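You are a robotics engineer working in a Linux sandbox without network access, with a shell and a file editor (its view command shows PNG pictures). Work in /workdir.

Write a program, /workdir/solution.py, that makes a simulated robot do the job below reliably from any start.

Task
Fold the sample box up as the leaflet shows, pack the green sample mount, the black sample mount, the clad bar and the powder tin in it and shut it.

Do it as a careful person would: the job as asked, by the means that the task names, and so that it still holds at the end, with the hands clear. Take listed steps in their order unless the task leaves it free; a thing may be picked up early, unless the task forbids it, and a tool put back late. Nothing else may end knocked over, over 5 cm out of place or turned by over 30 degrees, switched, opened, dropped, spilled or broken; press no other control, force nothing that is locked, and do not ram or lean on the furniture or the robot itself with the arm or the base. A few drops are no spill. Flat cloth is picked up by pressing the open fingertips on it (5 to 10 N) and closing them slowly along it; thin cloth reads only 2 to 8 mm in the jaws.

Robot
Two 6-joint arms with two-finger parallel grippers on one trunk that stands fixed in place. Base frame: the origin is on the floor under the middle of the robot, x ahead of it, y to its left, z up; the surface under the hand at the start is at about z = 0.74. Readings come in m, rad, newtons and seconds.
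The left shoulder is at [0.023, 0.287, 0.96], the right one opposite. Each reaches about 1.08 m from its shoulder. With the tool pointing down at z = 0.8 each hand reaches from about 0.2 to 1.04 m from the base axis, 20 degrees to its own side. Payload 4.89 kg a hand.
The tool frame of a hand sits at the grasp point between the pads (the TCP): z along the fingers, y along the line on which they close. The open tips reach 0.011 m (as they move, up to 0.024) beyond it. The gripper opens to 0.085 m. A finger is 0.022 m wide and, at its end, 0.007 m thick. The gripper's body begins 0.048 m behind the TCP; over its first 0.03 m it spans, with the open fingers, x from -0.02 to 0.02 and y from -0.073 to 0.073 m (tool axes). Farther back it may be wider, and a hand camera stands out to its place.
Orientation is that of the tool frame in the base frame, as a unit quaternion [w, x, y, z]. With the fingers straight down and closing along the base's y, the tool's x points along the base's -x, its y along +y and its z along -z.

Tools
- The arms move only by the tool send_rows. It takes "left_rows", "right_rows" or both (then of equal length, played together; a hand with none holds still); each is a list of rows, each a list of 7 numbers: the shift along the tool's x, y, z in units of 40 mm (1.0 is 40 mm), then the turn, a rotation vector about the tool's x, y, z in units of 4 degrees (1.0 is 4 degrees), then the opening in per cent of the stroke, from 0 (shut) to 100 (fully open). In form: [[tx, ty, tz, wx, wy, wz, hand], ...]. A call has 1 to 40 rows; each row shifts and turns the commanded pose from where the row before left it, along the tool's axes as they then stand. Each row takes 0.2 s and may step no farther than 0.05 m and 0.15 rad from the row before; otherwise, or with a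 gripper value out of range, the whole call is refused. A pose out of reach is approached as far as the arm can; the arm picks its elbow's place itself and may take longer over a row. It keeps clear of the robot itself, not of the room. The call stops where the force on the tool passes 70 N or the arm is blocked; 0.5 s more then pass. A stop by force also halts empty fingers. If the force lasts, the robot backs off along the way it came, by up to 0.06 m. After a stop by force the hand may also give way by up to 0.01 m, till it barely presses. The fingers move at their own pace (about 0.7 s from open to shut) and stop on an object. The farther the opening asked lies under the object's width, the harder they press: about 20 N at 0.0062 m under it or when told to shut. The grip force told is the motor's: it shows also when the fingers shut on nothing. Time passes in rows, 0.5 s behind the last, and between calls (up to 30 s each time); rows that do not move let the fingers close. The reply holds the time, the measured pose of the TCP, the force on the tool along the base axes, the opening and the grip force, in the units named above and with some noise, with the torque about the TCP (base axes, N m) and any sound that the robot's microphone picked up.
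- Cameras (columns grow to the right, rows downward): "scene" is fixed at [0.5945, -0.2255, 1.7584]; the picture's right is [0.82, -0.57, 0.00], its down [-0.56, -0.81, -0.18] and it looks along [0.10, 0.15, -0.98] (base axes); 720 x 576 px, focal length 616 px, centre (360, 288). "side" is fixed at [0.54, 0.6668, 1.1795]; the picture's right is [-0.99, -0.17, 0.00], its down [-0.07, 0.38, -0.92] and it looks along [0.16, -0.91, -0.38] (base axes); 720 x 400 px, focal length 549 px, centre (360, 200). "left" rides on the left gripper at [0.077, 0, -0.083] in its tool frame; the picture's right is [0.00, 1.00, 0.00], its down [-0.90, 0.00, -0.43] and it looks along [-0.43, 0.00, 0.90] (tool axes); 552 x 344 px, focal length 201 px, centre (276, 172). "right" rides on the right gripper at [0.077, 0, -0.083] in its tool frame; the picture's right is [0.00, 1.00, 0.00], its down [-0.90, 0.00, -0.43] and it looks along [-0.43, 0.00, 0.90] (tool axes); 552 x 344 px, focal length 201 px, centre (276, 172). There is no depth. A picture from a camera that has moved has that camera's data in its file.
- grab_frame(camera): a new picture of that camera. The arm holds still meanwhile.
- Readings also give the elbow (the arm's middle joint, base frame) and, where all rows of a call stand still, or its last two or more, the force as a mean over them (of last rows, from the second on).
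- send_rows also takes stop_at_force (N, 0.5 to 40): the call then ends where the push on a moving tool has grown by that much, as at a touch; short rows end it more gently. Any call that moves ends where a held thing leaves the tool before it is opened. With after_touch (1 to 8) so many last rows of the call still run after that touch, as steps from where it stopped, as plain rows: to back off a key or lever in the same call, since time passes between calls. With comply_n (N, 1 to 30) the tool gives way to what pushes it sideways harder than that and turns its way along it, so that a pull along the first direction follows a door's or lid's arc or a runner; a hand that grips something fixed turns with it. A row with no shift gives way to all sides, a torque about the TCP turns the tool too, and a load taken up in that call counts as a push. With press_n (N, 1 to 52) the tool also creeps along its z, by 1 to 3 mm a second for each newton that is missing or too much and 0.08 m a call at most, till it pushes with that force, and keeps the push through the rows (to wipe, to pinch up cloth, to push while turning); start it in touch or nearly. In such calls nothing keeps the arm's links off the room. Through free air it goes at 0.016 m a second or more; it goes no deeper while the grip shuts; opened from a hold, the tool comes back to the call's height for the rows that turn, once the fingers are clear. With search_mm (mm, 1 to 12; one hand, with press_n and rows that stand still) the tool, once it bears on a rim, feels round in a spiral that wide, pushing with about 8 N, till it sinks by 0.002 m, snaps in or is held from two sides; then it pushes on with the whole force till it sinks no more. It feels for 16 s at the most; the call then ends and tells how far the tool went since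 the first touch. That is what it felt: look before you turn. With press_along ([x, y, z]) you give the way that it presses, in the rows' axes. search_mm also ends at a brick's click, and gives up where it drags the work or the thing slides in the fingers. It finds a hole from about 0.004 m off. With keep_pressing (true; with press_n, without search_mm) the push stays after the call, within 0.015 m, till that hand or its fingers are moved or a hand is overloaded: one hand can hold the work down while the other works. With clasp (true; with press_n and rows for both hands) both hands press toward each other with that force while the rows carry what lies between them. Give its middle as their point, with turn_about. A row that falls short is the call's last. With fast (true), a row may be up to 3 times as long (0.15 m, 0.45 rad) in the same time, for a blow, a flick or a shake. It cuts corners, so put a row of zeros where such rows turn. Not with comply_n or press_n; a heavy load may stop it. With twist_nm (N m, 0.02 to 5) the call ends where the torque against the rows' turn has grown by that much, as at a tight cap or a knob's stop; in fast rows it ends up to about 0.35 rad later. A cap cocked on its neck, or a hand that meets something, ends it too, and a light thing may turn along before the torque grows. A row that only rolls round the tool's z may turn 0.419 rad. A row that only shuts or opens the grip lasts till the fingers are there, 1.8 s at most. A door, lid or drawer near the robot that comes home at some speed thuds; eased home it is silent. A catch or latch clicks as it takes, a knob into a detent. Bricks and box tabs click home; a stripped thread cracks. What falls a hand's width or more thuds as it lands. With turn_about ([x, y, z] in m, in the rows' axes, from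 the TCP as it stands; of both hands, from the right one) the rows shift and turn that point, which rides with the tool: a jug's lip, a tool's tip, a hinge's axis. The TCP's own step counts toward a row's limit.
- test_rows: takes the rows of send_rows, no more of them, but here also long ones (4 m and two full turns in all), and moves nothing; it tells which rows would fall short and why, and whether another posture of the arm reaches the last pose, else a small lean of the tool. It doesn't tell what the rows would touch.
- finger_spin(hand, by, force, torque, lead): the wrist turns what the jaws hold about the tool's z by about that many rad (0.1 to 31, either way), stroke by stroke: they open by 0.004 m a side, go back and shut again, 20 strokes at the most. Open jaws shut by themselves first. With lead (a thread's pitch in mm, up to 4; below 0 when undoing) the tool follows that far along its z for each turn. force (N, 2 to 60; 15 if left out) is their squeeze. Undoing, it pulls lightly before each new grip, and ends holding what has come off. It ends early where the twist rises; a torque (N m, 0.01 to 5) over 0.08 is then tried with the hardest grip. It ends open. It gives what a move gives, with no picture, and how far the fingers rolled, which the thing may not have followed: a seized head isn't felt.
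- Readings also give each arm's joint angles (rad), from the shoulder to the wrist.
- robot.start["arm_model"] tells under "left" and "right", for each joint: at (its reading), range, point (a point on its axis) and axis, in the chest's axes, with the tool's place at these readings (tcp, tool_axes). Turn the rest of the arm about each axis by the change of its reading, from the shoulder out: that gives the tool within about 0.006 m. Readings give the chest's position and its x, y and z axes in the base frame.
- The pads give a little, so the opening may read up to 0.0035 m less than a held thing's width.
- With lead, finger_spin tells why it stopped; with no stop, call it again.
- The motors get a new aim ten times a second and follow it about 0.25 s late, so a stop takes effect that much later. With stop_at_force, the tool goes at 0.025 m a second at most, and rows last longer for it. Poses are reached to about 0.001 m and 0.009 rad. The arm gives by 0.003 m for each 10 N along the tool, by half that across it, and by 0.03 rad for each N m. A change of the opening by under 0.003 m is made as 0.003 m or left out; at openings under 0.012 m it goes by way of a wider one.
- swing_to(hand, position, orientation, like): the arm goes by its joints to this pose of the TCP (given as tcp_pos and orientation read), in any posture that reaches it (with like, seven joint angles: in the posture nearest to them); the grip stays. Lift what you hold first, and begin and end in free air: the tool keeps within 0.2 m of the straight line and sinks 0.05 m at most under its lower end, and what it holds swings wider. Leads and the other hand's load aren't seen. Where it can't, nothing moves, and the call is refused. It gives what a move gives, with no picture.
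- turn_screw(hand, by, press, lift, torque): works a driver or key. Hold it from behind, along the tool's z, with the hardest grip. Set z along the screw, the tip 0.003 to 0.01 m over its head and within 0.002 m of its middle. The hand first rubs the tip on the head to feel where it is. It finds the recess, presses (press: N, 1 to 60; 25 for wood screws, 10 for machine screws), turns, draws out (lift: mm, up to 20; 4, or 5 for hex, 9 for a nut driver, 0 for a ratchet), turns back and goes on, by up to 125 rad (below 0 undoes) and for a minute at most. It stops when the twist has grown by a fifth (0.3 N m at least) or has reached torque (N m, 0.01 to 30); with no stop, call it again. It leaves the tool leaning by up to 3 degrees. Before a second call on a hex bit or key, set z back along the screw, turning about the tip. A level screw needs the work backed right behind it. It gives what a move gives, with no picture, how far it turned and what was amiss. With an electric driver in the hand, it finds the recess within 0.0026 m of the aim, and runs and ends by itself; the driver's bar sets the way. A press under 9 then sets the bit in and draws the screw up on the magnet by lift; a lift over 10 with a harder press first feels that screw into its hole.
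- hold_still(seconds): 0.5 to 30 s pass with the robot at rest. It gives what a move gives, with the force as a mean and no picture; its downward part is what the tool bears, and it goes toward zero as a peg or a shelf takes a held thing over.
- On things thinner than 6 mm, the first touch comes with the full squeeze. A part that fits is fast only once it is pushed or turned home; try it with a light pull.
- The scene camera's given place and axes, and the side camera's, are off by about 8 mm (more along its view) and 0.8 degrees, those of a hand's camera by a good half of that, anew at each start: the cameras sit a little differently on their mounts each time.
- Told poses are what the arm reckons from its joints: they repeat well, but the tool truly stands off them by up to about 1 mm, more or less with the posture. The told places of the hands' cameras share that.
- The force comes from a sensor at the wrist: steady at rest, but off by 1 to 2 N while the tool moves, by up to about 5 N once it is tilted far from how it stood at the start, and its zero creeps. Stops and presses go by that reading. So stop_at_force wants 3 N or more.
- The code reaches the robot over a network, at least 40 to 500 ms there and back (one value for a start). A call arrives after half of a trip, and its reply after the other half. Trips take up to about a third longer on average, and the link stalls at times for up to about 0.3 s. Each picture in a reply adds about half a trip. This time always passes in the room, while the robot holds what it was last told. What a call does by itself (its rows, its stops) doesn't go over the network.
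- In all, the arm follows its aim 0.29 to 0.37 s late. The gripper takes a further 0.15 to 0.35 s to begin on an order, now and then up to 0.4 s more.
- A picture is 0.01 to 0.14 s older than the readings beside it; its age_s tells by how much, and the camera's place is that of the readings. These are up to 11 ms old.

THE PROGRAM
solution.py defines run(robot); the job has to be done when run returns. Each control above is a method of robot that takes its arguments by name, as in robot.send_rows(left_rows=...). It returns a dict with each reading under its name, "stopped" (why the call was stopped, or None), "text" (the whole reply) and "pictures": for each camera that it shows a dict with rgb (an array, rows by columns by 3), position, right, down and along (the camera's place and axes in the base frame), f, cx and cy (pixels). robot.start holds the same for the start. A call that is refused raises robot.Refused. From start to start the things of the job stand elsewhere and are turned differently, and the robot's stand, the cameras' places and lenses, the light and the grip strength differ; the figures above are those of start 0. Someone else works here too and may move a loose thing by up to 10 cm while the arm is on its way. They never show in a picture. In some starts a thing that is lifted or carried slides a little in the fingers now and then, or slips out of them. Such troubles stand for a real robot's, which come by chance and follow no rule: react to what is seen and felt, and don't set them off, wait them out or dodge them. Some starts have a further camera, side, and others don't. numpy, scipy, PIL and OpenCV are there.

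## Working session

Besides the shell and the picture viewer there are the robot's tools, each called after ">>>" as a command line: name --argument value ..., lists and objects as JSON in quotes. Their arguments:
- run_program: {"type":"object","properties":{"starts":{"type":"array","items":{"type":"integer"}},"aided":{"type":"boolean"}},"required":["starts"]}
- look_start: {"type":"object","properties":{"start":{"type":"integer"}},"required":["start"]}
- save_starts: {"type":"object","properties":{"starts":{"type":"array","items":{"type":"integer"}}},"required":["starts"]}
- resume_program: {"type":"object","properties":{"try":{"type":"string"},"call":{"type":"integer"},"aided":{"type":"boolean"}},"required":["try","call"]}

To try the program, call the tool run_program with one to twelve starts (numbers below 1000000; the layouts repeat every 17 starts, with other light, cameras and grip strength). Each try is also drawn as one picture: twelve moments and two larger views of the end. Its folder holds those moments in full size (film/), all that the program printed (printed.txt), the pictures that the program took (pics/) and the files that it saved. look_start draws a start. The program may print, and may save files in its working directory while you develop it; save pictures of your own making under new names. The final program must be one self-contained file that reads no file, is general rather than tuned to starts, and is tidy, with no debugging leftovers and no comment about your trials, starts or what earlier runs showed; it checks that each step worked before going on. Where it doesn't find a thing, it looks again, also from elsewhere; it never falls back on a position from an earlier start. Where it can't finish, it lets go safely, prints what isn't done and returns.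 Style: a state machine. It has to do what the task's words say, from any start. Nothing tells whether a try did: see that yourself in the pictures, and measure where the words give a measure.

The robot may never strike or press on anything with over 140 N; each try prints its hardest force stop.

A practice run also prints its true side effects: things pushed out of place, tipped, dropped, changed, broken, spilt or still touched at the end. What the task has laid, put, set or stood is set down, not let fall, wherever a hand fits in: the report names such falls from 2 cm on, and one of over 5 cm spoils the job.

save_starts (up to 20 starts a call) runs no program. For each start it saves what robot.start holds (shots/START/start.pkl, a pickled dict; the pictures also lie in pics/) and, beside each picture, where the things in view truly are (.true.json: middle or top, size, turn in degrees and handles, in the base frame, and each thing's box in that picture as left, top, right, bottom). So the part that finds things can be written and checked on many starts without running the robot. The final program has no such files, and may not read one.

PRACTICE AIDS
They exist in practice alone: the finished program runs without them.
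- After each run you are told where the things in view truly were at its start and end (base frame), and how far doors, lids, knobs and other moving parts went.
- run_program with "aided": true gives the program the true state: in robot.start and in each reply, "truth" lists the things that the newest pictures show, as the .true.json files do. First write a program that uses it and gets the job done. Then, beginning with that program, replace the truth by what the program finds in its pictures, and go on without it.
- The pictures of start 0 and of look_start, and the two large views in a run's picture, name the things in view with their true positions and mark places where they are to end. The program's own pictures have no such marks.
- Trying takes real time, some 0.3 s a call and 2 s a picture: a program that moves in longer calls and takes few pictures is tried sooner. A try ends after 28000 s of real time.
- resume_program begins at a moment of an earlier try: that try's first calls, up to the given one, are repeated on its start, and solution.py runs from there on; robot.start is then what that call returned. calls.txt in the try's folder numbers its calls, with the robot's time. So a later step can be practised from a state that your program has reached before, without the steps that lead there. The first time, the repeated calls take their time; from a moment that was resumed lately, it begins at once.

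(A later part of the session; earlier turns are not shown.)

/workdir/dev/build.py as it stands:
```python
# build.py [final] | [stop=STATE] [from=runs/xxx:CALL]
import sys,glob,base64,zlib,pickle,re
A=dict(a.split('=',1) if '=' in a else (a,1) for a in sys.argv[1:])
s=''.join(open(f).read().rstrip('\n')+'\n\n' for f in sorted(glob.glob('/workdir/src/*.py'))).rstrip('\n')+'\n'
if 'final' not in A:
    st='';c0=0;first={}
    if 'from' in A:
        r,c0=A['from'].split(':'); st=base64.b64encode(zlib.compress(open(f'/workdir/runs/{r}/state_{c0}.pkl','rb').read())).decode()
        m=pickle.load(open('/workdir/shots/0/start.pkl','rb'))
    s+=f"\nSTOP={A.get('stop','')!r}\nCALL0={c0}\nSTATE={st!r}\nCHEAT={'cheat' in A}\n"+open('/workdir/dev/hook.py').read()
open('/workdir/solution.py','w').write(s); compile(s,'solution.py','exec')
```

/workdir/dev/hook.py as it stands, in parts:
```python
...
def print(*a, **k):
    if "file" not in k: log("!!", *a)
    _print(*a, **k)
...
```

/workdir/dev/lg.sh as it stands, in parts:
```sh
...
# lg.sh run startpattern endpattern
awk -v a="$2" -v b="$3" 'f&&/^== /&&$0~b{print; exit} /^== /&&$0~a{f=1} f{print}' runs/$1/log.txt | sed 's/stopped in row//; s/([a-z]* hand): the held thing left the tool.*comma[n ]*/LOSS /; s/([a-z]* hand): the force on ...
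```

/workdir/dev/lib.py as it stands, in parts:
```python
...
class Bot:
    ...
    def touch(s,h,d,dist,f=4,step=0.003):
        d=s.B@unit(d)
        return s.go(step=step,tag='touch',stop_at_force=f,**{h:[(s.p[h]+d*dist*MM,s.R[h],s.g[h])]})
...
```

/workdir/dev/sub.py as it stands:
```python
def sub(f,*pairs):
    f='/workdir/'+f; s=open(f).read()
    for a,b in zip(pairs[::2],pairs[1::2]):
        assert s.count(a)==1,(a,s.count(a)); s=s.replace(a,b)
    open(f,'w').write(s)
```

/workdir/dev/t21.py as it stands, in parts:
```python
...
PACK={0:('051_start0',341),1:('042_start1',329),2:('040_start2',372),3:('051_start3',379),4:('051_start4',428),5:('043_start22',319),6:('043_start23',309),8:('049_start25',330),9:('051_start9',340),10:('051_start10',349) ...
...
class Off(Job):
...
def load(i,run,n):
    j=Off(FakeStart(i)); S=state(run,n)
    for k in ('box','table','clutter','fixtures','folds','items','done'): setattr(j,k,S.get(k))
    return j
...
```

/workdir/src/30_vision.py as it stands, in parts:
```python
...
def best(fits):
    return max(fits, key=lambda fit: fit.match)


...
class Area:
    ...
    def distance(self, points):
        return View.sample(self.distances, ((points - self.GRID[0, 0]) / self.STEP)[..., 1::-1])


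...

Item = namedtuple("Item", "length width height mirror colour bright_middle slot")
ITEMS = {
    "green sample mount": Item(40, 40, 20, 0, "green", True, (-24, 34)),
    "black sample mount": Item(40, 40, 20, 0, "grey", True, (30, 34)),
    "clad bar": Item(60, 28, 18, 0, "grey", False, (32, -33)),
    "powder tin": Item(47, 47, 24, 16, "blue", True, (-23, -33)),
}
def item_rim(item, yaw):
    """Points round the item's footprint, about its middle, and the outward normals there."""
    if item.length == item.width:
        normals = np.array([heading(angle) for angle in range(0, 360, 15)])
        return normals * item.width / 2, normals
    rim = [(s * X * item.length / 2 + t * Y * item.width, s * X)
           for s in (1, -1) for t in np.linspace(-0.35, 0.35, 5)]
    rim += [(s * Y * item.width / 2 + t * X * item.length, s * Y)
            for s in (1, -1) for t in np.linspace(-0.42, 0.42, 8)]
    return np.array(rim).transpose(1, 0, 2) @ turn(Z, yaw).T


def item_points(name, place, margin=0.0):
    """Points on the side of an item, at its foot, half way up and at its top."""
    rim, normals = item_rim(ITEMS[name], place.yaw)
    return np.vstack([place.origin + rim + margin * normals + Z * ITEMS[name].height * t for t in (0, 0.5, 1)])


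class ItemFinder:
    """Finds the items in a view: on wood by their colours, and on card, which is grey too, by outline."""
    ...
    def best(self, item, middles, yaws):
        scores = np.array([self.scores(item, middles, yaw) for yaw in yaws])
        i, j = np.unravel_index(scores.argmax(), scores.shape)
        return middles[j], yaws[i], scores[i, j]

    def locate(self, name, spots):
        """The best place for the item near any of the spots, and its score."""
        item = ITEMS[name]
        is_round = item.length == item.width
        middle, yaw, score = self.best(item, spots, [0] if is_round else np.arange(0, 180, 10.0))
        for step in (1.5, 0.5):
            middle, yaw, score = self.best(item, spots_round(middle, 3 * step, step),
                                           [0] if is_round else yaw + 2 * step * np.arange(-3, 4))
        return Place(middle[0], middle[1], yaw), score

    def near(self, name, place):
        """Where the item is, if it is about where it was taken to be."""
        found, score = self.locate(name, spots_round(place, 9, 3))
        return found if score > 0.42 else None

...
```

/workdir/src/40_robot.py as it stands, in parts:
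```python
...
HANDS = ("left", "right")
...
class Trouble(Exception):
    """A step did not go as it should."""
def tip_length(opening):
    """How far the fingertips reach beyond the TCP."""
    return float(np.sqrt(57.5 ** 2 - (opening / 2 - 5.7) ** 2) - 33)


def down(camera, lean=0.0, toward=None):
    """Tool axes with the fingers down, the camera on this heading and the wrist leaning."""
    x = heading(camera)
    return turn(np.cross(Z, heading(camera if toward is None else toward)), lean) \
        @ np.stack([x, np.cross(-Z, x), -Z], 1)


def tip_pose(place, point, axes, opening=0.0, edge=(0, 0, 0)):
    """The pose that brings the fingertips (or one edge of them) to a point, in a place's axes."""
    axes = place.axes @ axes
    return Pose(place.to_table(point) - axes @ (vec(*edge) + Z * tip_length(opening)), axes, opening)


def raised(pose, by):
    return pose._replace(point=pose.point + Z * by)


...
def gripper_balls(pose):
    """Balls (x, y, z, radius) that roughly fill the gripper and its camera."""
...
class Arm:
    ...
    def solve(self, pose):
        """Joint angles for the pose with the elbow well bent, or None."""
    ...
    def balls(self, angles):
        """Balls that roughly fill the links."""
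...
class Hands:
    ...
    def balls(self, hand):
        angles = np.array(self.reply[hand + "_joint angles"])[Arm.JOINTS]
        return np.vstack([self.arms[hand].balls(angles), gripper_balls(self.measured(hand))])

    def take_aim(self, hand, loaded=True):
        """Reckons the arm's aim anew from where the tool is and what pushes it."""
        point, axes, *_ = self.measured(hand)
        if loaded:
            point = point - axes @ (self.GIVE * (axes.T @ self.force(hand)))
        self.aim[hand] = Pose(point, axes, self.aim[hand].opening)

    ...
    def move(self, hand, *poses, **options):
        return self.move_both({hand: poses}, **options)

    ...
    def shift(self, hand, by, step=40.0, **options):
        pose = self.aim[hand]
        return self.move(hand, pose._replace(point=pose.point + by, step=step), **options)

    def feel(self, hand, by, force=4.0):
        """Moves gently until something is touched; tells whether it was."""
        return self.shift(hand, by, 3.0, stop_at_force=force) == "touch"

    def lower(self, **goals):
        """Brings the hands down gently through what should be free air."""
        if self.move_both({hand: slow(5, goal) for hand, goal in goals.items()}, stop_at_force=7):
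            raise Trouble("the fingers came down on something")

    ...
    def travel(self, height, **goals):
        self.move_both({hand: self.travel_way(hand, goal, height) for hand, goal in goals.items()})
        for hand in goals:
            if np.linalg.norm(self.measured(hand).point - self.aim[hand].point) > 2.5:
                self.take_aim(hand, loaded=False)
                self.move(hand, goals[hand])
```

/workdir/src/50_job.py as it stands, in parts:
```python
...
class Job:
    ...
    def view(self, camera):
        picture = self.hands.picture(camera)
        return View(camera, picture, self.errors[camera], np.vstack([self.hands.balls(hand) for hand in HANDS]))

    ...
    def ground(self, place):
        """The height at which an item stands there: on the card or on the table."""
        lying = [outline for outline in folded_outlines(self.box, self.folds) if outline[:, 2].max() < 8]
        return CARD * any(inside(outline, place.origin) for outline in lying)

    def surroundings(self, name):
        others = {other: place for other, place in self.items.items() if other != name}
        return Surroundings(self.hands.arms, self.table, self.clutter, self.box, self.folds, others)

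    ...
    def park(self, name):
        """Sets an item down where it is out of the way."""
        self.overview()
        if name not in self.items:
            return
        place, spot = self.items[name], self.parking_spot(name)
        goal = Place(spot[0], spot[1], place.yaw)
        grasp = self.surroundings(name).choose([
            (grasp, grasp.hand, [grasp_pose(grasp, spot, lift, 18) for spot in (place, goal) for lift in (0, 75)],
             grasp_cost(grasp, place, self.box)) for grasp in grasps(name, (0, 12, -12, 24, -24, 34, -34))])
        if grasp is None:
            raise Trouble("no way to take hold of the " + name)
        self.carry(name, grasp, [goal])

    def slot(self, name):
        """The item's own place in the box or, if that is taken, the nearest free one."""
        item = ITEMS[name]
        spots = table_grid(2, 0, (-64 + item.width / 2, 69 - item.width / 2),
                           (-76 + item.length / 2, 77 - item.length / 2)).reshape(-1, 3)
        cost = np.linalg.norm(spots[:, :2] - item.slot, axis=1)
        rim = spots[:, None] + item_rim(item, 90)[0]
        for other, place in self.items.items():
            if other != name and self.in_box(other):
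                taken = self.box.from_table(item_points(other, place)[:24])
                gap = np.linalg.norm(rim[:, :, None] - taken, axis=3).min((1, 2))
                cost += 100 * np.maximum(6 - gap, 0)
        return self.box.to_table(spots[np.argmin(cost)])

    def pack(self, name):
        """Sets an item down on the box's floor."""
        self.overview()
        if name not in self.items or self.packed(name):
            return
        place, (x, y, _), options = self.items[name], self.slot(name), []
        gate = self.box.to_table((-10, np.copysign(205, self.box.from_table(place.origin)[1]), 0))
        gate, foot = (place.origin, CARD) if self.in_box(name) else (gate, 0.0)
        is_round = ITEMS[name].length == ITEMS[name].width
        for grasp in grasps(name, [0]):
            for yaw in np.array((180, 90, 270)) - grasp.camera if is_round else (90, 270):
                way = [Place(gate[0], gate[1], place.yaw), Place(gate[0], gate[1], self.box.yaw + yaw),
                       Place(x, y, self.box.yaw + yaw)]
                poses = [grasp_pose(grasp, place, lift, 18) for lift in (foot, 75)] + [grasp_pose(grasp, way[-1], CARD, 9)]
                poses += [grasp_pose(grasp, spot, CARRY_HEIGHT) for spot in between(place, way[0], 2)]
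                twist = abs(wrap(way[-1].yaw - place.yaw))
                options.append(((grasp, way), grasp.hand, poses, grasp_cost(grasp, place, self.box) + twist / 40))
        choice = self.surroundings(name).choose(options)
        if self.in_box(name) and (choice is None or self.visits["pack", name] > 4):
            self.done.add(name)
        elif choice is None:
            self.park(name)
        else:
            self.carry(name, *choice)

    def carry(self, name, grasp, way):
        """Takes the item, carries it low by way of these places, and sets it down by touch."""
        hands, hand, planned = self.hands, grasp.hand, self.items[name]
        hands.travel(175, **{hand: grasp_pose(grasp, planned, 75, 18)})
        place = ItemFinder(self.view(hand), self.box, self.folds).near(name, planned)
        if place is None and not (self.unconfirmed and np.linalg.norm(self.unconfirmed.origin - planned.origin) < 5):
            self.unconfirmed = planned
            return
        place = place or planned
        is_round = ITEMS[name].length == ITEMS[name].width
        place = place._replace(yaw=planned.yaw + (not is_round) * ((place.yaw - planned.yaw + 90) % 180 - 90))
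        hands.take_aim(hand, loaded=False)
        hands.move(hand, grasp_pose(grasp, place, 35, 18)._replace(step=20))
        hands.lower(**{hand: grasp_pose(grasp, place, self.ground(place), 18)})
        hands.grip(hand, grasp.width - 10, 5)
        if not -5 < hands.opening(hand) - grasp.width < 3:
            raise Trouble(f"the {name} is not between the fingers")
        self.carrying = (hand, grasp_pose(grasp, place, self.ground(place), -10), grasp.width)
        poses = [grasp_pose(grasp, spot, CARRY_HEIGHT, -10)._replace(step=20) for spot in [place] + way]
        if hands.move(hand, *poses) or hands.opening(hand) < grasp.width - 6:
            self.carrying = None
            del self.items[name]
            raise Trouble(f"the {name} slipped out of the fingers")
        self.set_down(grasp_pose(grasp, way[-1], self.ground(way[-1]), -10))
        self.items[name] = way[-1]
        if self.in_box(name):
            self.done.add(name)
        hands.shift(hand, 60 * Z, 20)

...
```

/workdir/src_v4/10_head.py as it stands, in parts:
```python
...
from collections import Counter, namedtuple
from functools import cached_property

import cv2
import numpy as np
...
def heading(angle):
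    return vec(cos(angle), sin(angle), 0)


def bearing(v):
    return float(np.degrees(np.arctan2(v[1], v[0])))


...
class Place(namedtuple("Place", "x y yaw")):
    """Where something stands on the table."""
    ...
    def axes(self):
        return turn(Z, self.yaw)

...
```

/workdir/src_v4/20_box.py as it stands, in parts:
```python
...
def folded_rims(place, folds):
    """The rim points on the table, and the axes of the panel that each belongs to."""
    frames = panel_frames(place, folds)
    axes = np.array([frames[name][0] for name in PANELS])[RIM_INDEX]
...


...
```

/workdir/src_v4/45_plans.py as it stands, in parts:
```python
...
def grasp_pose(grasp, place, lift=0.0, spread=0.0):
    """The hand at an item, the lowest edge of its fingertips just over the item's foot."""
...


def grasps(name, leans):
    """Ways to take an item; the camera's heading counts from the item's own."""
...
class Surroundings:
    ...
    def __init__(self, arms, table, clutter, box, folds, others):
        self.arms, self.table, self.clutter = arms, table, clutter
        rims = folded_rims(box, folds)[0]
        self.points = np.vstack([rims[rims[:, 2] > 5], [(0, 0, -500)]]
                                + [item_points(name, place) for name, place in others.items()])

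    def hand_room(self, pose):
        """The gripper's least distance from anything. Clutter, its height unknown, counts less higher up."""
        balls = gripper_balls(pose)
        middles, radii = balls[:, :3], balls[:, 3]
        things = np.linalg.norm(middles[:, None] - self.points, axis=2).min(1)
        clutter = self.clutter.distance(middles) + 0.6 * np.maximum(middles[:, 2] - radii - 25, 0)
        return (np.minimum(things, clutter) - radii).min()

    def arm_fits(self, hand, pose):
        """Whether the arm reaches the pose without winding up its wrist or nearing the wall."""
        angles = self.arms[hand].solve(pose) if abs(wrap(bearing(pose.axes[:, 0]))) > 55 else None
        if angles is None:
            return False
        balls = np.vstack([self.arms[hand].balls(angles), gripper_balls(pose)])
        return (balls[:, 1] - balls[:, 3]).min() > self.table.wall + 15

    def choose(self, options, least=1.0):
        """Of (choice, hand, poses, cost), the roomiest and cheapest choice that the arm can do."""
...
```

```bash
cd /workdir && python3 - <<'E'
exec(open('dev/sub.py').read())
sub('src/45_plans.py',
'''        rims = folded_rims(box, folds)[0]
        self.points = np.vstack([rims[rims[:, 2] > 5], [(0, 0, -500)]]
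                                + [item_points(name, place) for name, place in others.items()])
''','''        self.points = np.vstack([folded_rims(box, folds)[0]] + [item_points(*other) for other in others.items()])
        self.standing = self.points[self.points[:, 2] > 5]

    def table_room(self, spots):
        """How far each spot on the table is from anything, the table's edge included."""
        things = np.linalg.norm(spots[:, None, :2] - self.points[:, :2], axis=2).min(1)
        return np.min([things, self.clutter.distance(spots), spots[:, 0] - self.table.front], 0)
''',
"np.linalg.norm(middles[:, None] - self.points, axis=2).min(1)","np.linalg.norm(middles[:, None] - self.standing, axis=2).min(1)",
"        return (balls[:, 1] - balls[:, 3]).min() > self.table.wall + 15\n",
"        return (balls[:, 1] - np.minimum(1.6 * balls[:, 3], balls[:, 3] + 15)).min() > self.table.wall\n")
sub('src/50_job.py',
'''        if grasp is None:
            raise Trouble("no way to take hold of the " + name)
        self.carry(name, grasp, [goal])
''','''        if grasp is None:
            self.draw_out(name)
        else:
            self.carry(name, grasp, [goal])

    def draw_out(self, name):
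        """Slides an item that no grasp fits into the open, with shut fingertips pressed on its top."""
        hands, item, place, around = self.hands, ITEMS[name], self.items[name], self.surroundings(name)
        top, options = Z * (self.ground(place) + item.height), []
        for toward, hand, side in product(range(0, 360, 30), HANDS, (1, -1)):
            pull, pose = 70 * heading(toward), tip_pose(place._replace(yaw=0), top, down(toward + 90 * side, 45, toward),
                                                        0, (0, 7 * side, 0))
            room = around.table_room(place.origin + np.outer((0.4, 0.7, 1), pull))
            if room.min() > item.length / 2 + 3:
                poses = [raised(pose, 60), pose, pose._replace(point=pose.point + pull)]
                options.append(((hand, pose, pull), hand, poses, -room[-1] / 4))
        choice = around.choose(options)
        if choice is None:
            raise Trouble("no way to get at the " + name)
        hand, pose, pull = choice
        found = self.approach(name, hand, raised(pose, 60))
        if found:
            hands.lower(**{hand: pose._replace(point=pose.point + found.origin - place.origin + 7 * Z)})
            if not hands.feel(hand, -12 * Z):
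                raise Trouble(f"the {name} is not under the fingers")
            hands.shift(hand, -2 * Z)
            hands.shift(hand, pull, 6)
            self.items[name] = Place(*(found.origin + pull)[:2], found.yaw)
            hands.shift(hand, 50 * Z, 10)
''',
'''    def carry(self, name, grasp, way):
        """Takes the item, carries it low by way of these places, and sets it down by touch."""
        hands, hand, planned = self.hands, grasp.hand, self.items[name]
        hands.travel(175, **{hand: grasp_pose(grasp, planned, 75, 18)})
        place = ItemFinder(self.view(hand), self.box, self.folds).near(name, planned)
        if place is None and not (self.unconfirmed and np.linalg.norm(self.unconfirmed.origin - planned.origin) < 5):
            self.unconfirmed = planned
            return
        place = place or planned
        is_round = ITEMS[name].length == ITEMS[name].width
        place = place._replace(yaw=planned.yaw + (not is_round) * ((place.yaw - planned.yaw + 90) % 180 - 90))
        hands.take_aim(hand, loaded=False)
        hands.move(hand''','''    def approach(self, name, hand, pose):
        """Brings the hand over an item and tells where that is, or None if it has to be looked for again.

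        An item that only the scene's camera finds, but twice in the same place, counts as being there.
        """
        planned = self.items[name]
        self.hands.travel(175, **{hand: pose})
        self.hands.take_aim(hand, loaded=False)
        place = ItemFinder(self.view(hand), self.box, self.folds).near(name, planned)
        if place:
            turned = (not ITEMS[name].is_round) * ((place.yaw - planned.yaw + 90) % 180 - 90)
            return place._replace(yaw=planned.yaw + turned)
        if self.unconfirmed and np.linalg.norm(self.unconfirmed.origin - planned.origin) < 5:
            return planned
        self.unconfirmed = planned
        return None

    def carry(self, name, grasp, way):
        """Takes the item, carries it low by way of these places, and sets it down by touch."""
        hands, hand = self.hands, grasp.hand
        place = self.approach(name, hand, grasp_pose(grasp, self.items[name], 75, 18))
        if place is None:
            return
        hands.move(hand''',
'''        is_round = ITEMS[name].length == ITEMS[name].width
        for grasp in grasps(name, [0]):
            for yaw in np.array((180, 90, 270)) - grasp.camera if is_round else (90, 270):''',
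'''        for grasp in grasps(name, [0]):
            for yaw in np.array((180, 90, 270)) - grasp.camera if ITEMS[name].is_round else (90, 270):''')
sub('src/10_head.py',"from functools import cached_property\n","from functools import cached_property\nfrom itertools import product\n")
sub('src/30_vision.py','''Item = namedtuple("Item", "length width height mirror colour bright_middle slot")
''','''class Item(namedtuple("Item", "length width height mirror colour bright_middle slot")):
    """Its size, how high its side mirrors the table, its looks, and its place in the box."""

    @property
    def is_round(self):
        return self.length == self.width


''',
'''    if item.length == item.width:
        normals''','''    if item.is_round:
        normals''',
'''        is_round = item.length == item.width
        middle, yaw, score = self.best(item, spots, [0] if is_round else''','''        middle, yaw, score = self.best(item, spots, [0] if item.is_round else''',
"[0] if is_round else yaw","[0] if item.is_round else yaw")
sub('src/45_plans.py',"    if item.length == item.width:\n","    if item.is_round:\n")
E
cat > dev/t22.py <<'E'
exec(open('/workdir/dev/t21.py').read().split("if __name__")[0])
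class Done(Exception): pass
def app(s,name,hand,pose):
    q=s.hands.arms[hand].solve(raised(pose,-60)); B=np.vstack([s.hands.arms[hand].balls(q),gripper_balls(raised(pose,-60))])
    print('   draw',hand,'cam %.0f toward %.0f'%(bearing(pose.axes[:,0]),bearing(-pose.axes[:,2])),'wall %.0f'%((B[:,1]-B[:,3]).min()-s.table.wall),'low %.0f'%(B[:,2]-B[:,3]).min(),q,'tip',pose.point+pose.axes[:,2]*tip_length(0)-s.items[name].origin)
Off.approach=app
for i,name,x,y,yaw in [(9,'clad bar',672,-557,32),(5,'powder tin',787,-559,0),(9,'clad bar',653,-548,34),(9,'clad bar',649,-565,34),(14,'clad bar',576,-614,168),(14,'clad bar',541,-611,168),(14,'clad bar',614,-621,178),(9,'powder tin',560,-567,0),(9,'powder tin',900,-567,0),(15,'powder tin',880,-567,0)]:
    j=load(i,*PACK[i]); j.items[name]=Place(x,y,yaw); j.out=None; print(i,name,x,y,j.table.wall)
    try: j.pack(name); print('   ',j.out)
    except Trouble as t: print('   ',t)
E
python3 dev/t22.py
```

```text
9 clad bar 672 -557 -588.0
   draw right cam 180 toward 90 wall 21 low 18 [-0.14  0.76  1.83  2.73  2.35 -0.2 ] tip [ 0.   -4.95 82.95]
    None
5 powder tin 787 -559 -591.0
   draw right cam 180 toward 90 wall 22 low 24 [-0.12  0.91  1.43  2.47  2.35 -0.17] tip [ 0.   -4.95 88.95]
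    None
9 clad bar 653 -548 -588.0
   draw right cam 150 toward 60 wall 28 low 18 [-0.15  0.78  1.57  2.    2.29  0.5 ] tip [-2.47 -4.29 82.95]
    None
9 clad bar 649 -565 -588.0
   draw right cam 180 toward 90 wall 13 low 18 [-0.16  0.73  1.9   2.79  2.34 -0.23] tip [ 0.   -4.95 82.95]
    None
14 clad bar 576 -614 -636.0
    park
14 clad bar 541 -611 -636.0
    park
14 clad bar 614 -621 -636.0
    park
9 powder tin 560 -567 -588.0
    park
9 powder tin 900 -567 -588.0
   draw right cam 180 toward 90 wall 11 low 24 [-0.12  1.15  0.93  2.19  2.35 -0.16] tip [ 0.   -4.95 88.95]
    None
15 powder tin 880 -567 -639.0
    park
```

```bash
cd /workdir && python3 dev/build.py from=051_start9:384
```

```text
(no output)
```

>>> resume_program --try "051_start9" --call 384 --aided true

```text
start 9: the program ran to its end; ended at 1215 s after 128 calls; force stops 1, the hardest at 76 N; side effects: none; picture: runs/052_start9/film.png
truly, at the start (base frame, m): sample box middle [0.664, -0.183, 0.741], turned -120.0 degrees; green sample mount middle [0.681, 0.133, 0.75], turned 155.0 degrees; sample box inside top [0.665, -0.184, 0.743], turned -120.0 degrees; black sample mount middle [0.72, 0.017, 0.75], turned 121.0 degrees; clad bar middle [0.635, -0.487, 0.749], turned 34.0 degrees; powder tin middle [0.598, -0.376, 0.752], turned 55.0 degrees; outer cone middle [0.73, 0.315, 0.876], turned -90.0 degrees; union nut middle [0.73, 0.315, 0.839], turned -90.0 degrees; scrap tray middle [0.81, 0.16, 0.752], turned -90.0 degrees; sample box left front ear middle [0.634, -0.039, 0.741], turned to 0.0 degrees (shut 90.0, open 0.0); sample box left side middle [0.719, -0.087, 0.741], turned to 0.0 degrees (shut 90.0, open 0.0); sample box right back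 ear middle [0.692, -0.327, 0.741], turned to 0.0 degrees (shut 90.0, open 0.0); sample box right side middle [0.609, -0.28, 0.741], turned to 0.0 degrees (shut 90.0, open 0.0); sample box inner wall middle [0.54, -0.113, 0.741], turned to 0.0 degrees (shut 90.0, open 0.0); sample box right lid wing middle [0.778, -0.365, 0.741], turned to 0.0 degrees (shut 90.0, open 0.0); sample box wall top middle [0.56, -0.124, 0.741], turned to 0.0 degrees (shut 90.0, open 0.0)
truly, at the end (base frame, m): sample box middle [0.566, -0.132, 0.741], turned -105.0 degrees; green sample mount middle [0.552, -0.094, 0.753], turned 141.0 degrees; sample box inside top [0.568, -0.132, 0.743], turned -105.0 degrees; black sample mount middle [0.604, -0.107, 0.753], turned 107.0 degrees; clad bar middle [0.588, -0.175, 0.752], turned 75.0 degrees; powder tin middle [0.538, -0.158, 0.755], turned 41.0 degrees; sample box right front ear middle [0.478, -0.179, 0.761], turned to 89.5 degrees (shut 90.0, open 0.0); sample box right side middle [0.543, -0.221, 0.761], turned to 88.7 degrees (shut 90.0, open 0.0); sample box wall top middle [0.495, -0.113, 0.781], turned to 84.3 degrees (shut 90.0, open 0.0); sample box front wall middle [0.492, -0.112, 0.761], turned to 89.3 degrees (shut 90.0, open 0.0); sample box right lid wing middle [0.65, -0.248, 0.844], turned to 72.4 degrees (shut 90.0, open 0.0); sample box inner wall middle [0.499, -0.114, 0.762], turned to 94.6 degrees (shut 90.0, open 0.0); sample box right back ear middle [0.619, -0.218, 0.761], turned to 90.2 degrees (shut 90.0, open 0.0); outer cone middle [0.73, 0.315, 0.876], turned -90.0 degrees; sample box lid flap middle [0.69, -0.164, 0.908], turned to 100.3 degrees (shut 90.0, open 0.0); union nut middle [0.73, 0.315,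 0.839], turned -90.0 degrees
truly, parts that move: sample box left front ear turns from 90 (shut) to 0 (open) degrees: 0 at the start, -37.4 to 153.3 on the way, 89.5 at the end; sample box left side turns from 90 (shut) to 0 (open) degrees: 0 at the start, -0.1 to 148.6 on the way, 91.9 at the end; sample box right back ear turns from 90 (shut) to 0 (open) degrees: 0 at the start, -42.1 to 154.8 on the way, 90.2 at the end; sample box right side turns from 90 (shut) to 0 (open) degrees: 0 at the start, -0.1 to 149.8 on the way, 88.7 at the end; sample box inner wall turns from 90 (shut) to 0 (open) degrees: 0 at the start, -0.2 to 109.1 on the way, 94.6 at the end; sample box right lid wing turns from 90 (shut) to 0 (open) degrees: 0 at the start, 0 to 123.5 on the way, 72.4 at the end; sample box wall top turns from 90 (shut) to 0 (open) degrees: 0 at the start, -0.5 to 98.3 on the way, 84.3 at the end; sample box right front ear turns from 90 (shut) to 0 (open) degrees: 0 at the start, -42.2 to 153.4 on the way, 89.5 at the end
shut: stopped in row 2 (right hand): the force on the tool passed its limit at 76 N (the readings are from after the stop); the commanded pose is now the measured one
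recover: the box is not as expected
recover: the box is not as expected
recover: the box is not as expected
recover: the box is not as expected
Gave up at 'recover'. Not done: shutting the box.
```

```bash
cd /workdir && cut -c1-190 runs/052_start9/log.txt | sed 's/stopped in row//; s/([a-z]* hand): the held thing left the tool.*comma[n ]*/LOSS /; s/([a-z]* hand): the force on the tool changed by as much/TOUCH/' | sed -n 1,140p
```

```text
== after #385 next ('pack', 'clad bar') box [ 596.6 -144.8    2.8] cpu 1 true rfe:90 rs:90 iw:88 wt:91 fw:89 bw:34 rbe:90 ls:89 lfe:90 lbe:89 lw:66 rw:66 l:22 lf:66
#386 822s  |l [-240.3 556.2 234.9] e[-0.2 -0.6 -0.9] F[0 0 0] o0.0 |r [-296.6 -200.5 235. ] e[0.  0.7 -0.8] F[-1 0 -1] o0.0 rfe:90 rs:90 iw:88 wt:91 fw:89 bw:34 rbe:90 ls:89 lfe:90 lbe:89 lw
   look#387 match 0.78 doubt 0.19 moved [0.  0.1] 0.0 miss [-1.4 -0.6] -0.2 bw 37/34
   items#387 scene green [ 571.  -111.8    2.8] miss 0.2 powde [ 596.5 -376.     0. ] miss 1.5 black [ 624.9 -109.2    2.8] miss 0.2 clad  [ 672. -557.   32.] miss 3.2
#388 825s  |l [-239.8 556.3 235. ] e[-0.1 -0.6 -0.8] F[0 0 -1] o0.0 |r [-296.7 -200.5 235. ] e[0.1 0.7 -0.8] F[-1 1 -1] o0.0 
   look#389 match 0.78 doubt 0.19 moved [-0.  0.] -0.0 miss [-1.4 -0.6] -0.2 bw 37/34
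   items#389 scene green [ 571.  -111.8    2.8] miss 0.2 powde [ 596.5 -376.     0. ] miss 1.5 black [ 624.9 -109.2    2.8] miss 0.2 clad  [ 672. -557.   33.] miss 3.2
#390 830s  |r [55.5 -420.3  82.4] e[0.6 0.2 -0.6] F[-1 0 -1] o0.0 
#392 834s s |r [55.1 -418.1  29.6] e[-0.5 -0. -0.4] F[-1 0 -1] o0.0 
#393 835s s |r [55.1 -418.4  20.9] e[-0.4 -0.4 2.9] F[-1 0 0] o0.0  4 (right hand): the force on the tool changed by as muc 
#394 836s  |r [55.1 -418.4  20.8] e[-0.3 -0.  1.8] F[-2 0 4] o0.0 
#395 840s  |r [58.1 -349.2  20.8] e[-0.7 -0.6 1.7] F[-1 -3 5] o0.0 
#396 841s  |r [58. -348.1  69. ] e[-0.7 0.4 0. ] F[-1 0 -2] o0.0 
== after #396 next ('pack', 'clad bar') box [ 596.6 -144.6    2.8] cpu 3 true rfe:90 rs:90 iw:88 wt:91 fw:89 bw:34 rbe:90 ls:89 lfe:90 lbe:89 lw:66 rw:66 l:22 lf:66
#397 845s  |l [-239.8 556.2 235. ] e[-0. -0.6 -0.8] F[0 0 0] o0.0 |r [-297.3 -202.4 236.2] e[-0.6 -1.3 0.4] F[-1 0 -1] o0.0 
   look#398 match 0.78 doubt 0.19 moved [-0.  0.] -0.0 miss [-1.4 -0.6] -0.2 bw 37/34
   items#398 scene green [ 571.  -111.8    2.8] miss 0.2 powde [ 596.5 -376.     0. ] miss 1.5 black [ 624.9 -109.2    2.8] miss 0.2 clad  [ 672.  -487.5   33. ] miss 2.7
#399 848s  |l [-239.8 556.2 235. ] e[-0. -0.6 -0.8] F[0 0 0] o0.0 |r [-297.3 -202.5 236.1] e[-0.6 -1.4 0.3] F[-1 0 -1] o0.0 
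   look#400 match 0.78 doubt 0.19 moved [-0. -0.] -0.0 miss [-1.4 -0.6] -0.2 bw 37/34
   items#400 scene green [ 571.  -111.8    2.8] miss 0.2 powde [ 596.5 -376.     0. ] miss 1.5 black [ 624.9 -109.2    2.8] miss 0.2 clad  [ 672.  -487.5   33. ] miss 2.7
   carry clad bar ('right', 60, 90, 24) [ 680. -403.   33.]
#401 853s  |r [57.5 -344.7  87.9] e[-0.2 -0.3 0.3] F[-1 0 -1] o77.5 
#403 855s  |r [57.3 -341.8  46.7] e[-0.2 0.6 -0.8] F[-2 0 0] o77.5 
#404 857s s |r [57.5 -342.1  12.6] e[-0.1 0.3 0.1] F[-1 1 -2] o77.5 
#405 859s  |r [58.4 -343.7  8. ] e[-0.2 0.4 0.1] F[-1 1 -1] o60.0 
#406 862s  |r [70.7 -261.7  56.4] e[0.1 0.4 -0.5] F[-1 0 -4] o60.0 
#407 864s s |r [70.7 -261.6  21.4] e[0.1 0.5 -0.5] F[-1 0 -4] o60.0 
#408 866s s |r [71.1 -262.1  7.9] e[0.4 -0.  4. ] F[-1 1 -3] o60.0  6 (right hand): the force on the tool changed by as muc 
#409 868s  |r [70.6 -261.3  10.2] e[-0.1 -0. -1.1] F[-1 1 -1] o69.5 
#410 870s  |r [69.7 -261.  69.6] e[-1.  0.2 -1.7] F[-1 1 -2] o69.5 
== after #410 next ('pack', 'clad bar') box [ 596.6 -144.6    2.8] cpu 6 true rfe:90 rs:90 iw:88 wt:91 fw:89 bw:34 rbe:90 ls:89 lfe:90 lbe:89 lw:66 rw:66 l:22 lf:66
#411 874s  |l [-239.8 556.2 235. ] e[-0. -0.6 -0.8] F[0 0 0] o0.0 |r [-297.2 -200.1 234.1] e[-0.6 0.9 -1.7] F[-1 1 -1] o0.0 
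   look#412 match 0.78 doubt 0.19 moved [0. 0.] 0.0 miss [-1.4 -0.6] -0.2 bw 37/34
   items#412 scene green [ 571.  -111.8    2.8] miss 0.2 powde [ 596.5 -376.     0. ] miss 1.5 black [ 624.9 -109.2    2.8] miss 0.2 clad  [ 681. -406.   33.] miss 2.0
   carry clad bar ('right', 28, 180, 0) [ 630.2 -177.    92.8]
#413 879s  |r [71.2 -264.8  79.5] e[-0.5 0.3 -1. ] F[-1 1 -1] o45.6 
#415 881s  |r [72.2 -263.2  40.8] e[0.1 -0.4 0.3] F[-1 0 0] o45.6 
#416 883s s |r [72.5 -263.3  4.9] e[0.4 -0.5 -0.6] F[-1 1 0] o45.6 
#417 885s  |r [72.5 -263.2  2.9] e[0.4 -0.5 -0.6] F[-1 1 0] o28.1 
#418 891s  |r [31.8 -34.  52. ] e[-0.2 0. -0.5] F[-1 1 -4] o28.1 
#419 894s s |r [32.3 -34.1 20. ] e[0.4 -0.1 -0.5] F[-1 1 -3] o28.1 
#420 896s s |r [31.9 -35.  5.9] e[-0.1 -1.  3.4] F[-1 1 -3] o28.1  6 (right hand): the force on the tool changed by as muc 
#421 898s  |r [31.9 -34.9  6.8] e[-0.2 0.3 -1.1] F[-1 1 -1] o37.6 
#422 899s  |r [32. -34.7 66.9] e[-0.1 0.4 -1. ] F[-1 1 -1] o37.6 
== after #422 next ('pack', 'powder tin') box [ 596.6 -144.6    2.8] cpu 7 true rfe:90 rs:90 iw:88 wt:91 fw:89 bw:34 rbe:90 ls:89 lfe:90 lbe:89 lw:66 rw:66 l:22 lf:66
#423 904s  |l [-239.8 556.2 235. ] e[-0. -0.6 -0.8] F[0 0 -1] o0.0 |r [-296.9 -199.7 234.4] e[-0.2 1.5 -1.4] F[-1 1 -1] o0.0 
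   look#424 match 0.78 doubt 0.19 moved [ 0. -0.] 0.0 miss [-1.4 -0.6] -0.2 bw 37/34
   items#424 scene green [ 571.  -111.8    2.8] miss 0.2 powde [ 596.5 -376.     0. ] miss 1.5 black [ 624.9 -109.2    2.8] miss 0.2 clad  [ 630.2 -177.    92.8] miss 2.0
   carry powder tin ('right', 47, 180, 0) [ 575.7 -178.2    2.8]
#425 909s  |r [-11.2 -230.3  81.8] e[0.1 0.8 -0.7] F[0 1 0] o65.7 
#427 910s  |r [-10.9 -230.1  42.3] e[-0.1 0.6 -0.2] F[-1 1 -1] o65.7 
#428 913s s |r [-10.5 -230.3  7.5] e[0.3 0.4 0. ] F[-1 0 0] o65.7 
#429 915s  |r [-10.6 -230.3  3.6] e[0.2 0.4 0.2] F[-1 1 2] o46.0 
#430 919s  |r [-21.9 -31.6 51.7] e[0.5 0.9 -0.7] F[-1 1 -2] o46.0 
#431 921s s |r [-21.7 -31.6 20. ] e[0.7 0.8 -0.4] F[-1 1 -2] o46.0 
#432 923s s |r [-21.5 -31.7  6.7] e[0.8 0.7 4.3] F[0 0 0] o46.0  6 (right hand): the force on the tool changed by as muc 
#433 925s  |r [-21.5 -31.7  8.6] e[0.1 0.1 0.1] F[0 1 0] o55.9 
#434 927s  |r [-21.9 -31.6 68.6] e[-0.3 0.2 0.1] F[-1 0 -1] o55.9 
== after #434 next ('squeeze_flap',) box [ 596.6 -144.6    2.8] cpu 9 true rfe:90 rs:90 iw:88 wt:91 fw:89 bw:34 rbe:90 ls:89 lfe:90 lbe:89 lw:66 rw:66 l:22 lf:66
#435 931s  |l [41.1 200.3 210.1] e[1.4 0.6 0.3] F[0 0 -1] o0.0 |r [20.4 -199.7 210.2] e[0.3 0.1 0.4] F[-1 1 -1] o0.0 
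   look#438 match 0.77 doubt 0.12 moved [-0.3 -0.1] -0.1 miss [-1.7 -0.7] -0.3 bw 37/34
#439 938s  |l [-79.6 57.8 49.2] e[1.7 -0.2 0.9] F[1 -1 -2] o0.0 |r [164.2 -39.7 196.4] e[0.5 0.3 -0.8] F[-1 0 -1] o84.4 
#440 940s pkp |l [-78.9 57.7 39.5] e[2.1 -0.3 -8.9] F[-1 3 13] o0.0 
#441 948s  |l F[-2  3 15] |r [0.8 -39.8 142.7] e[-0.1 0.3 0.2] F[0 1 0] o84.4 fw:91 l:38
#442 949s  |l F[-3  3 15] |r [7.3 -39.9 138.7] e[-0.3 0.2 -0.6] F[-1 1 0] o68.8 
#443 951s  |l F[-3  3 15] |r [12.3 -39.5 129.1] e[0.4 0.6 1.5] F[-1 0 4] o74.5 l:43
#444 953s  |l F[-2  3 14] |r [19.4 -39.7 122.8] e[2.2 0.3 4.2] F[1 -1 9] o74.5 l:62
#445 955s  |l F[-1  1 13] |r [27.1 -39.7 121.5] e[5. 0.4 7.3] F[7 1 6] o60.4 l:54 lf:100
#446 957s  |l F[-2  1 14] |r [26. -39.7 120.2] e[0.4 0.4 0. ] F[0 1 2] o32.7 l:44 lf:140
#447 959s  |l F[-2  2 15] |r [33. -39.8 122.7] e[0.  0.2 -0.6] F[0 0 -1] o11.8 l:42 lf:168
#448 966s wait |l [-78.3 57.3 39.2] e[-0.6 0.2 4.8] F[-2 1 14] o0.0 |r [32.9 -39.9 122.6] e[-0.1 0.1 -0.7] F[0 0 -1] o11.8 
#449 970s  |l F[-2  1 14] |r [6.9 -40. 128.1] e[0.1 -0. -0.8] F[0 1 -1] o81.7 l:45 lf:100
#450 976s  |l F[-3  3 13] |r [137.9 -39.7 214.3] e[0.9 0.4 -1.3] F[-1 1 -1] o81.7 l:30
#451 980s  |l [40.3 200.1 206.8] e[1.  0.3 -5. ] F[0 0 0] o0.0 |r [21.2 -199.5 211. ] e[0.7 0.3 -0.8] F[-1 1 -1] o0.0 
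#452 981s  |l [39.4 199.7 212.3] e[-0.2 -0.  0.5] F[0 0 -1] o0.0 
   look#455 match 0.73 doubt 0.12 moved [ 0.1 -0.2] 0.1 miss [-1.6 -0.9] -0.2 bw 43/34 l 29/30 fl 101/None
== after #455 next ('shut',) box [ 596.4 -144.9    2.8] cpu 16 true rfe:90 rs:90 iw:88 wt:91 fw:91 bw:34 rbe:90 ls:89 lfe:90 lbe:89 lw:66 rw:66 l:30 lf:100
#456 991s  |l [-238.2 558.1 236.8] e[1.1 0.7 1. ] F[0 0 0] o0.0 |r [-296.4 -200.2 235.5] e[0.2 0.6 -0.3] F[-1 2 -1] o0.0 fw:89
   look#457 match 0.79 doubt 0.18 moved [ 0.3 -0. ] 0.0 miss [-1.2 -1. ] -0.1 bw 42/34 l 31/30
   items#457 scene green [ 571.1 -112.2    2.9] miss 0.2 powde [ 575.9 -178.5    2.9] miss 1.9 black [ 625.  -109.5    2.9] miss 1.1 clad  [ 630.4 -177.3   92.9] miss 1.7
#458 996s  |l [39.6 199.7 208.5] e[-0.3 -0.  0.6] F[0 0 0] o0.0 |r [20.5 -199.  207.1] e[0.4 0.9 -0.8] F[-2 1 -1] o0.0 
   look#461 match 0.75 doubt 0.12 moved [-0.2  0.1] -0.1 miss [-1.5 -0.8] -0.2 bw 43/34 l 30/30
#462 1003s  |l [-82.5 58.7 49.5] e[-1.1 0.7 1.3] F[0 0 -2] o0.0 |r [250.3 -89.4 158.5] e[0.3 0.6 -1.5] F[-1 1 0] o44.1 
#463 1005s pkp |l [-82.3 58.5 38.2] e[-1.2  0.6 -10.1] F[-2 3 13] o0.0 
#464 1007s  |l F[-2  3 14] |r [224.9 -72.6 78.8] e[-0.  0.6 -0.8] F[0 1 0] o44.1 
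#465 1014s  |l F[-2  3 15] |r [-4.4 -83.6 111.2] e[0.3 0.4 -0. ] F[0 1 1] o44.5 fw:91 l:52
#466 1020s wait |l [-81.7 58.4 38.3] e[-0.6 0.6 5. ] F[-2 3 14] o0.0 |r [-4.4 -83.7 111.1] e[0.3 0.3 -0. ] F[0 1 1] o44.1 
#467 1021s  |l [-91.9 68.6 55. ] e[-0.5 0.7 -3.1] F[0 0 -2] o0.0 fw:89
#468 1025s  |l [-17.7 112.9 105.6] e[-0.3 -0.2 0.5] F[-1 1 4] o0.0 
#469 1028s  |l [-18.  94.8 105.9] e[-0.6 1.6 0.8] F[0 4 4] o0.0 |r [-3.4 -65.4 112. ] e[1.4 -1.2 0.8] F[1 -6 4] o44.5 rs:92 ls:92 lw:112 rw:86
#470 1031s  |l [-26.4 94.1 92. ] e[-0.7 0.9 0.5] F[-2 3 4] o0.0 |r [-13.1 -65.3 108.3] e[4.1 -1.1 5.9] F[7 -2 18] o47.5 rs:90 lw:108 rw:80
#471 1032s  |l [-31.6 94.3 80.8] e[-1.1 1.3 0.2] F[-1 2 2] o0.0 |r [-14.5 -66.1 106.7] e[8.7 -2. 14. ] F[14 -1 34] o49.0 rs:88 lw:101 rw:77
#472 1035s  |l [-35.7 94.2 67.4] e[-0.9 1.2 0.1] F[-1 2 3] o0.0 |r [-15.1 -66.3 105.2] e[13. -2.6 24.4] F[24 -2 62] o51.7 wt:85 lw:91 l:50
#473 1036s  |l [-35.7 94.3 66.3] e[3.4 1.3 12.2] F[-1 1 1] o0.0 |r [-14.3 -67.7 106.7] e[20.4 -4.9 39. ] F[2 -4 8] o44.5 stops so far: 1, the hardest at 76 N  2 (right hand): t
!! shut:  2 (right hand): the force on the tool passed its limit at 76 N (the readings are from after the stop); the commanded pose is now the measured one
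#474 1037s  |l [-35.7 94.2 66.4] e[-0.1 0.3 0.6] F[-1 2 2] o0.0 |r F[ 0 -5  9] stops so far: 1, the hardest at 76 N 
#475 1040s  |r [-12.4 -70. 109.6] e[1.5 -2.7 4. ] F[0 0 0] o58.9 stops so far: 1, the hardest at 76 N lw:85 rw:72 l:48
#476 1041s  |r [-12.4 -70. 109.6] e[1.5 -2.7 4. ] F[0 0 1] o58.9 stops so far: 1, the hardest at 76 N 
#477 1046s  |l [-239.5 557.5 238.4] e[0.6 0.5 2.6] F[0 0 0] o0.0 |r [-296.4 -202.1 234.9] e[0.1 -0.8 -0.9] F[-1 1 -1] o0.0 stops so far: 1, the hardest at 76 N iw:95
#478 1047s  |l [-240.1 556.6 236.4] e[-0. -0.4 0.6] F[1 0 0] o0.0 stops so far: 1, the hardest at 76 N 
#480 1052s  |l [-28.5 191.3 113.8] e[0.1 -0.1 0.2] F[0 0 -1] o0.0 |r [74.7 -195.  114.4] e[0.6 0.4 0.8] F[-1 0 -1] o0.0 stops so far: 1, the hardest at 76 N bw:45 lw:73 l:30
   look#483 match 0.26 doubt 0.21 moved [ 1.7 -0.7] 0.1 miss [ 94.2 -24.9] 0.2 bw 87/45 l 18/30 fl 48/None lw 76/73 rw 76/72
   look#483 match 0.27 doubt 0.22 moved [ 1.7 -0.7] 0.0 miss [ 94.2 -24.8] 0.2 bw 88/45 l 16/30 fl 98/None lw 76/73 rw 75/72
!! recover: the box is not as expected
#484 1083s  |l [-28.6 191.4 114. ] e[0.  0.1 -0.1] F[0 0 -1] o0.0 stops so far: 1, the hardest at 76 N 
#485 1084s  |r [74.6 -195.  114.4] e[-0.2 0.1 -0.3] F[-1 0 -1] o0.0 stops so far: 1, the hardest at 76 N 
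#486 1089s  |l [-460.5 452.5 234.1] e[-0.3 -1. -1.7] F[0 0 0] o0.0 |r [-284.3 -287.9 235. ] e[0.3 -1.5 -0.8] F[-1 0 -1] o0.0 stops so far: 1, the hardest at 76 N 
#488 1093s  |l [-28.4 191.4 113.4] e[-0.1 -0.1 -0.2] F[0 0 -1] o0.0 |r [74. -194.8 112.8] e[0.3 0.6 -0.8] F[-1 0 -1] o0.0 stops so far: 1, the hardest at 76 N 
   look#491 match 0.26 doubt 0.22 moved [ 1.6 -0.6] 0.1 miss [ 94.2 -24.5] 0.3 bw 87/45 l 17/30 fl 48/None lw 77/73 rw 74/72
   look#491 match 0.27 doubt 0.22 moved [ 1.7 -0.4] 0.1 miss [ 94.2 -24.5] 0.3 bw 89/45 l 15/30 fl 95/None lw 77/73 rw 75/72
!! recover: the box is not as expected
#492 1125s  |l [-28.4 191.5 113.4] e[0.  0. -0.2] F[0 0 -1] o0.0 stops so far: 1, the hardest at 76 N 
#493 1126s  |r [73.8 -194.7 112.9] e[-0.3 0. -0.4] F[-2 0 -1] o0.0 stops so far: 1, the hardest at 76 N 
#494 1130s  |l [-459.4 453.3 235.5] e[0.3 -0.3 -0.3] F[0 1 -1] o0.0 |r [-284.5 -288.9 236.6] e[0.6 -2.7 0.8] F[-1 1 -1] o0.0 stops so far: 1, the hardest at 76 N 
#495 1131s  |r [-285.1 -286.1 235.8] e[-0.1 0.4 0. ] F[-1 1 -1] o0.0 stops so far: 1, the hardest at 76 N 
#497 1136s  |l [-29. 192.4 113.1] e[-0.5 0.9 -0.5] F[0 0 0] o0.0 |r [74. -195.2 113.4] e[0.6 0.4 -0.2] F[-2 1 0] o0.0 stops so far: 1, the hardest at 76 N 
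   look#500 match 0.27 doubt 0.22 moved [ 1.7 -0.8] 0.0 miss [ 94.3 -24.5] 0.3 bw 88/45 l 16/30 fl 94/None lw 77/73 rw 75/72
   look#500 match 0.27 doubt 0.21 moved [ 1.9 -0.3] 0.1 miss [ 94.4 -24.6] 0.3 bw 87/45 l 17/30 fl 48/None lw 77/73 rw 76/72
!! recover: the box is not as expected
#501 1167s  |l [-29. 192.4 113.2] e[-0.1 0.1 -0.1] F[0 0 0] o0.0 stops so far: 1, the hardest at 76 N 
#502 1168s  |r [73.8 -195.  113.5] e[-0.4 0.2 -0.2] F[-2 1 -1] o0.0 stops so far: 1, the hardest at 76 N 
#503 1173s  |l [-460.1 453.5 233.3] e[-1.1 -0.4 -2.5] F[0 0 0] o0.0 |r [-284.9 -287.9 236.2] e[0.6 -1.8 0.4] F[-2 1 -1] o0.0 stops so far: 1, the hardest at 76 N 
#504 1174s  |l [-458.5 454.2 236.1] e[0.5 0.2 0.3] F[0 0 0] o0.0 stops so far: 1, the hardest at 76 N 
#506 1178s  |l [-28.1 191.6 113.7] e[0.4 0.2 0.1] F[0 0 0] o0.0 |r [74.4 -194.8 113.4] e[0.6 0.3 -0.2] F[-2 0 -1] o0.0 stops so far: 1, the hardest at 76 N 
   look#509 match 0.27 doubt 0.22 moved [ 1.8 -0.7] 0.2 miss [ 94.4 -24.7] 0.3 bw 88/45 l 17/30 fl 48/None lw 76/73 rw 77/72
   look#509 match 0.27 doubt 0.21 moved [ 2.  -0.4] 0.2 miss [ 94.4 -24.6] 0.3 bw 88/45 l 17/30 fl 48/None lw 77/73 rw 75/72
!! recover: the box is not as expected
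#510 1210s  |l [-28.2 191.8 113.9] e[-0.1 0.3 0. ] F[0 0 0] o0.0 stops so far: 1, the hardest at 76 N 
#511 1211s  |r [74.4 -194.8 113.5] e[-0.3 0.1 -0.3] F[-2 1 -1] o0.0 stops so far: 1, the hardest at 76 N 
#512 1215s  |l [-460.4 453.5 235.7] e[-0.4 0.3 -0.1] F[0 0 0] o0.0 |r [-284.4 -287.7 234.3] e[0.3 -1.4 -1.5] F[-1 1 -1] o0.0 stops so far: 1, the hardest at 76 N 
!! Gave up at 'recover'. Not done: shutting the box.
```

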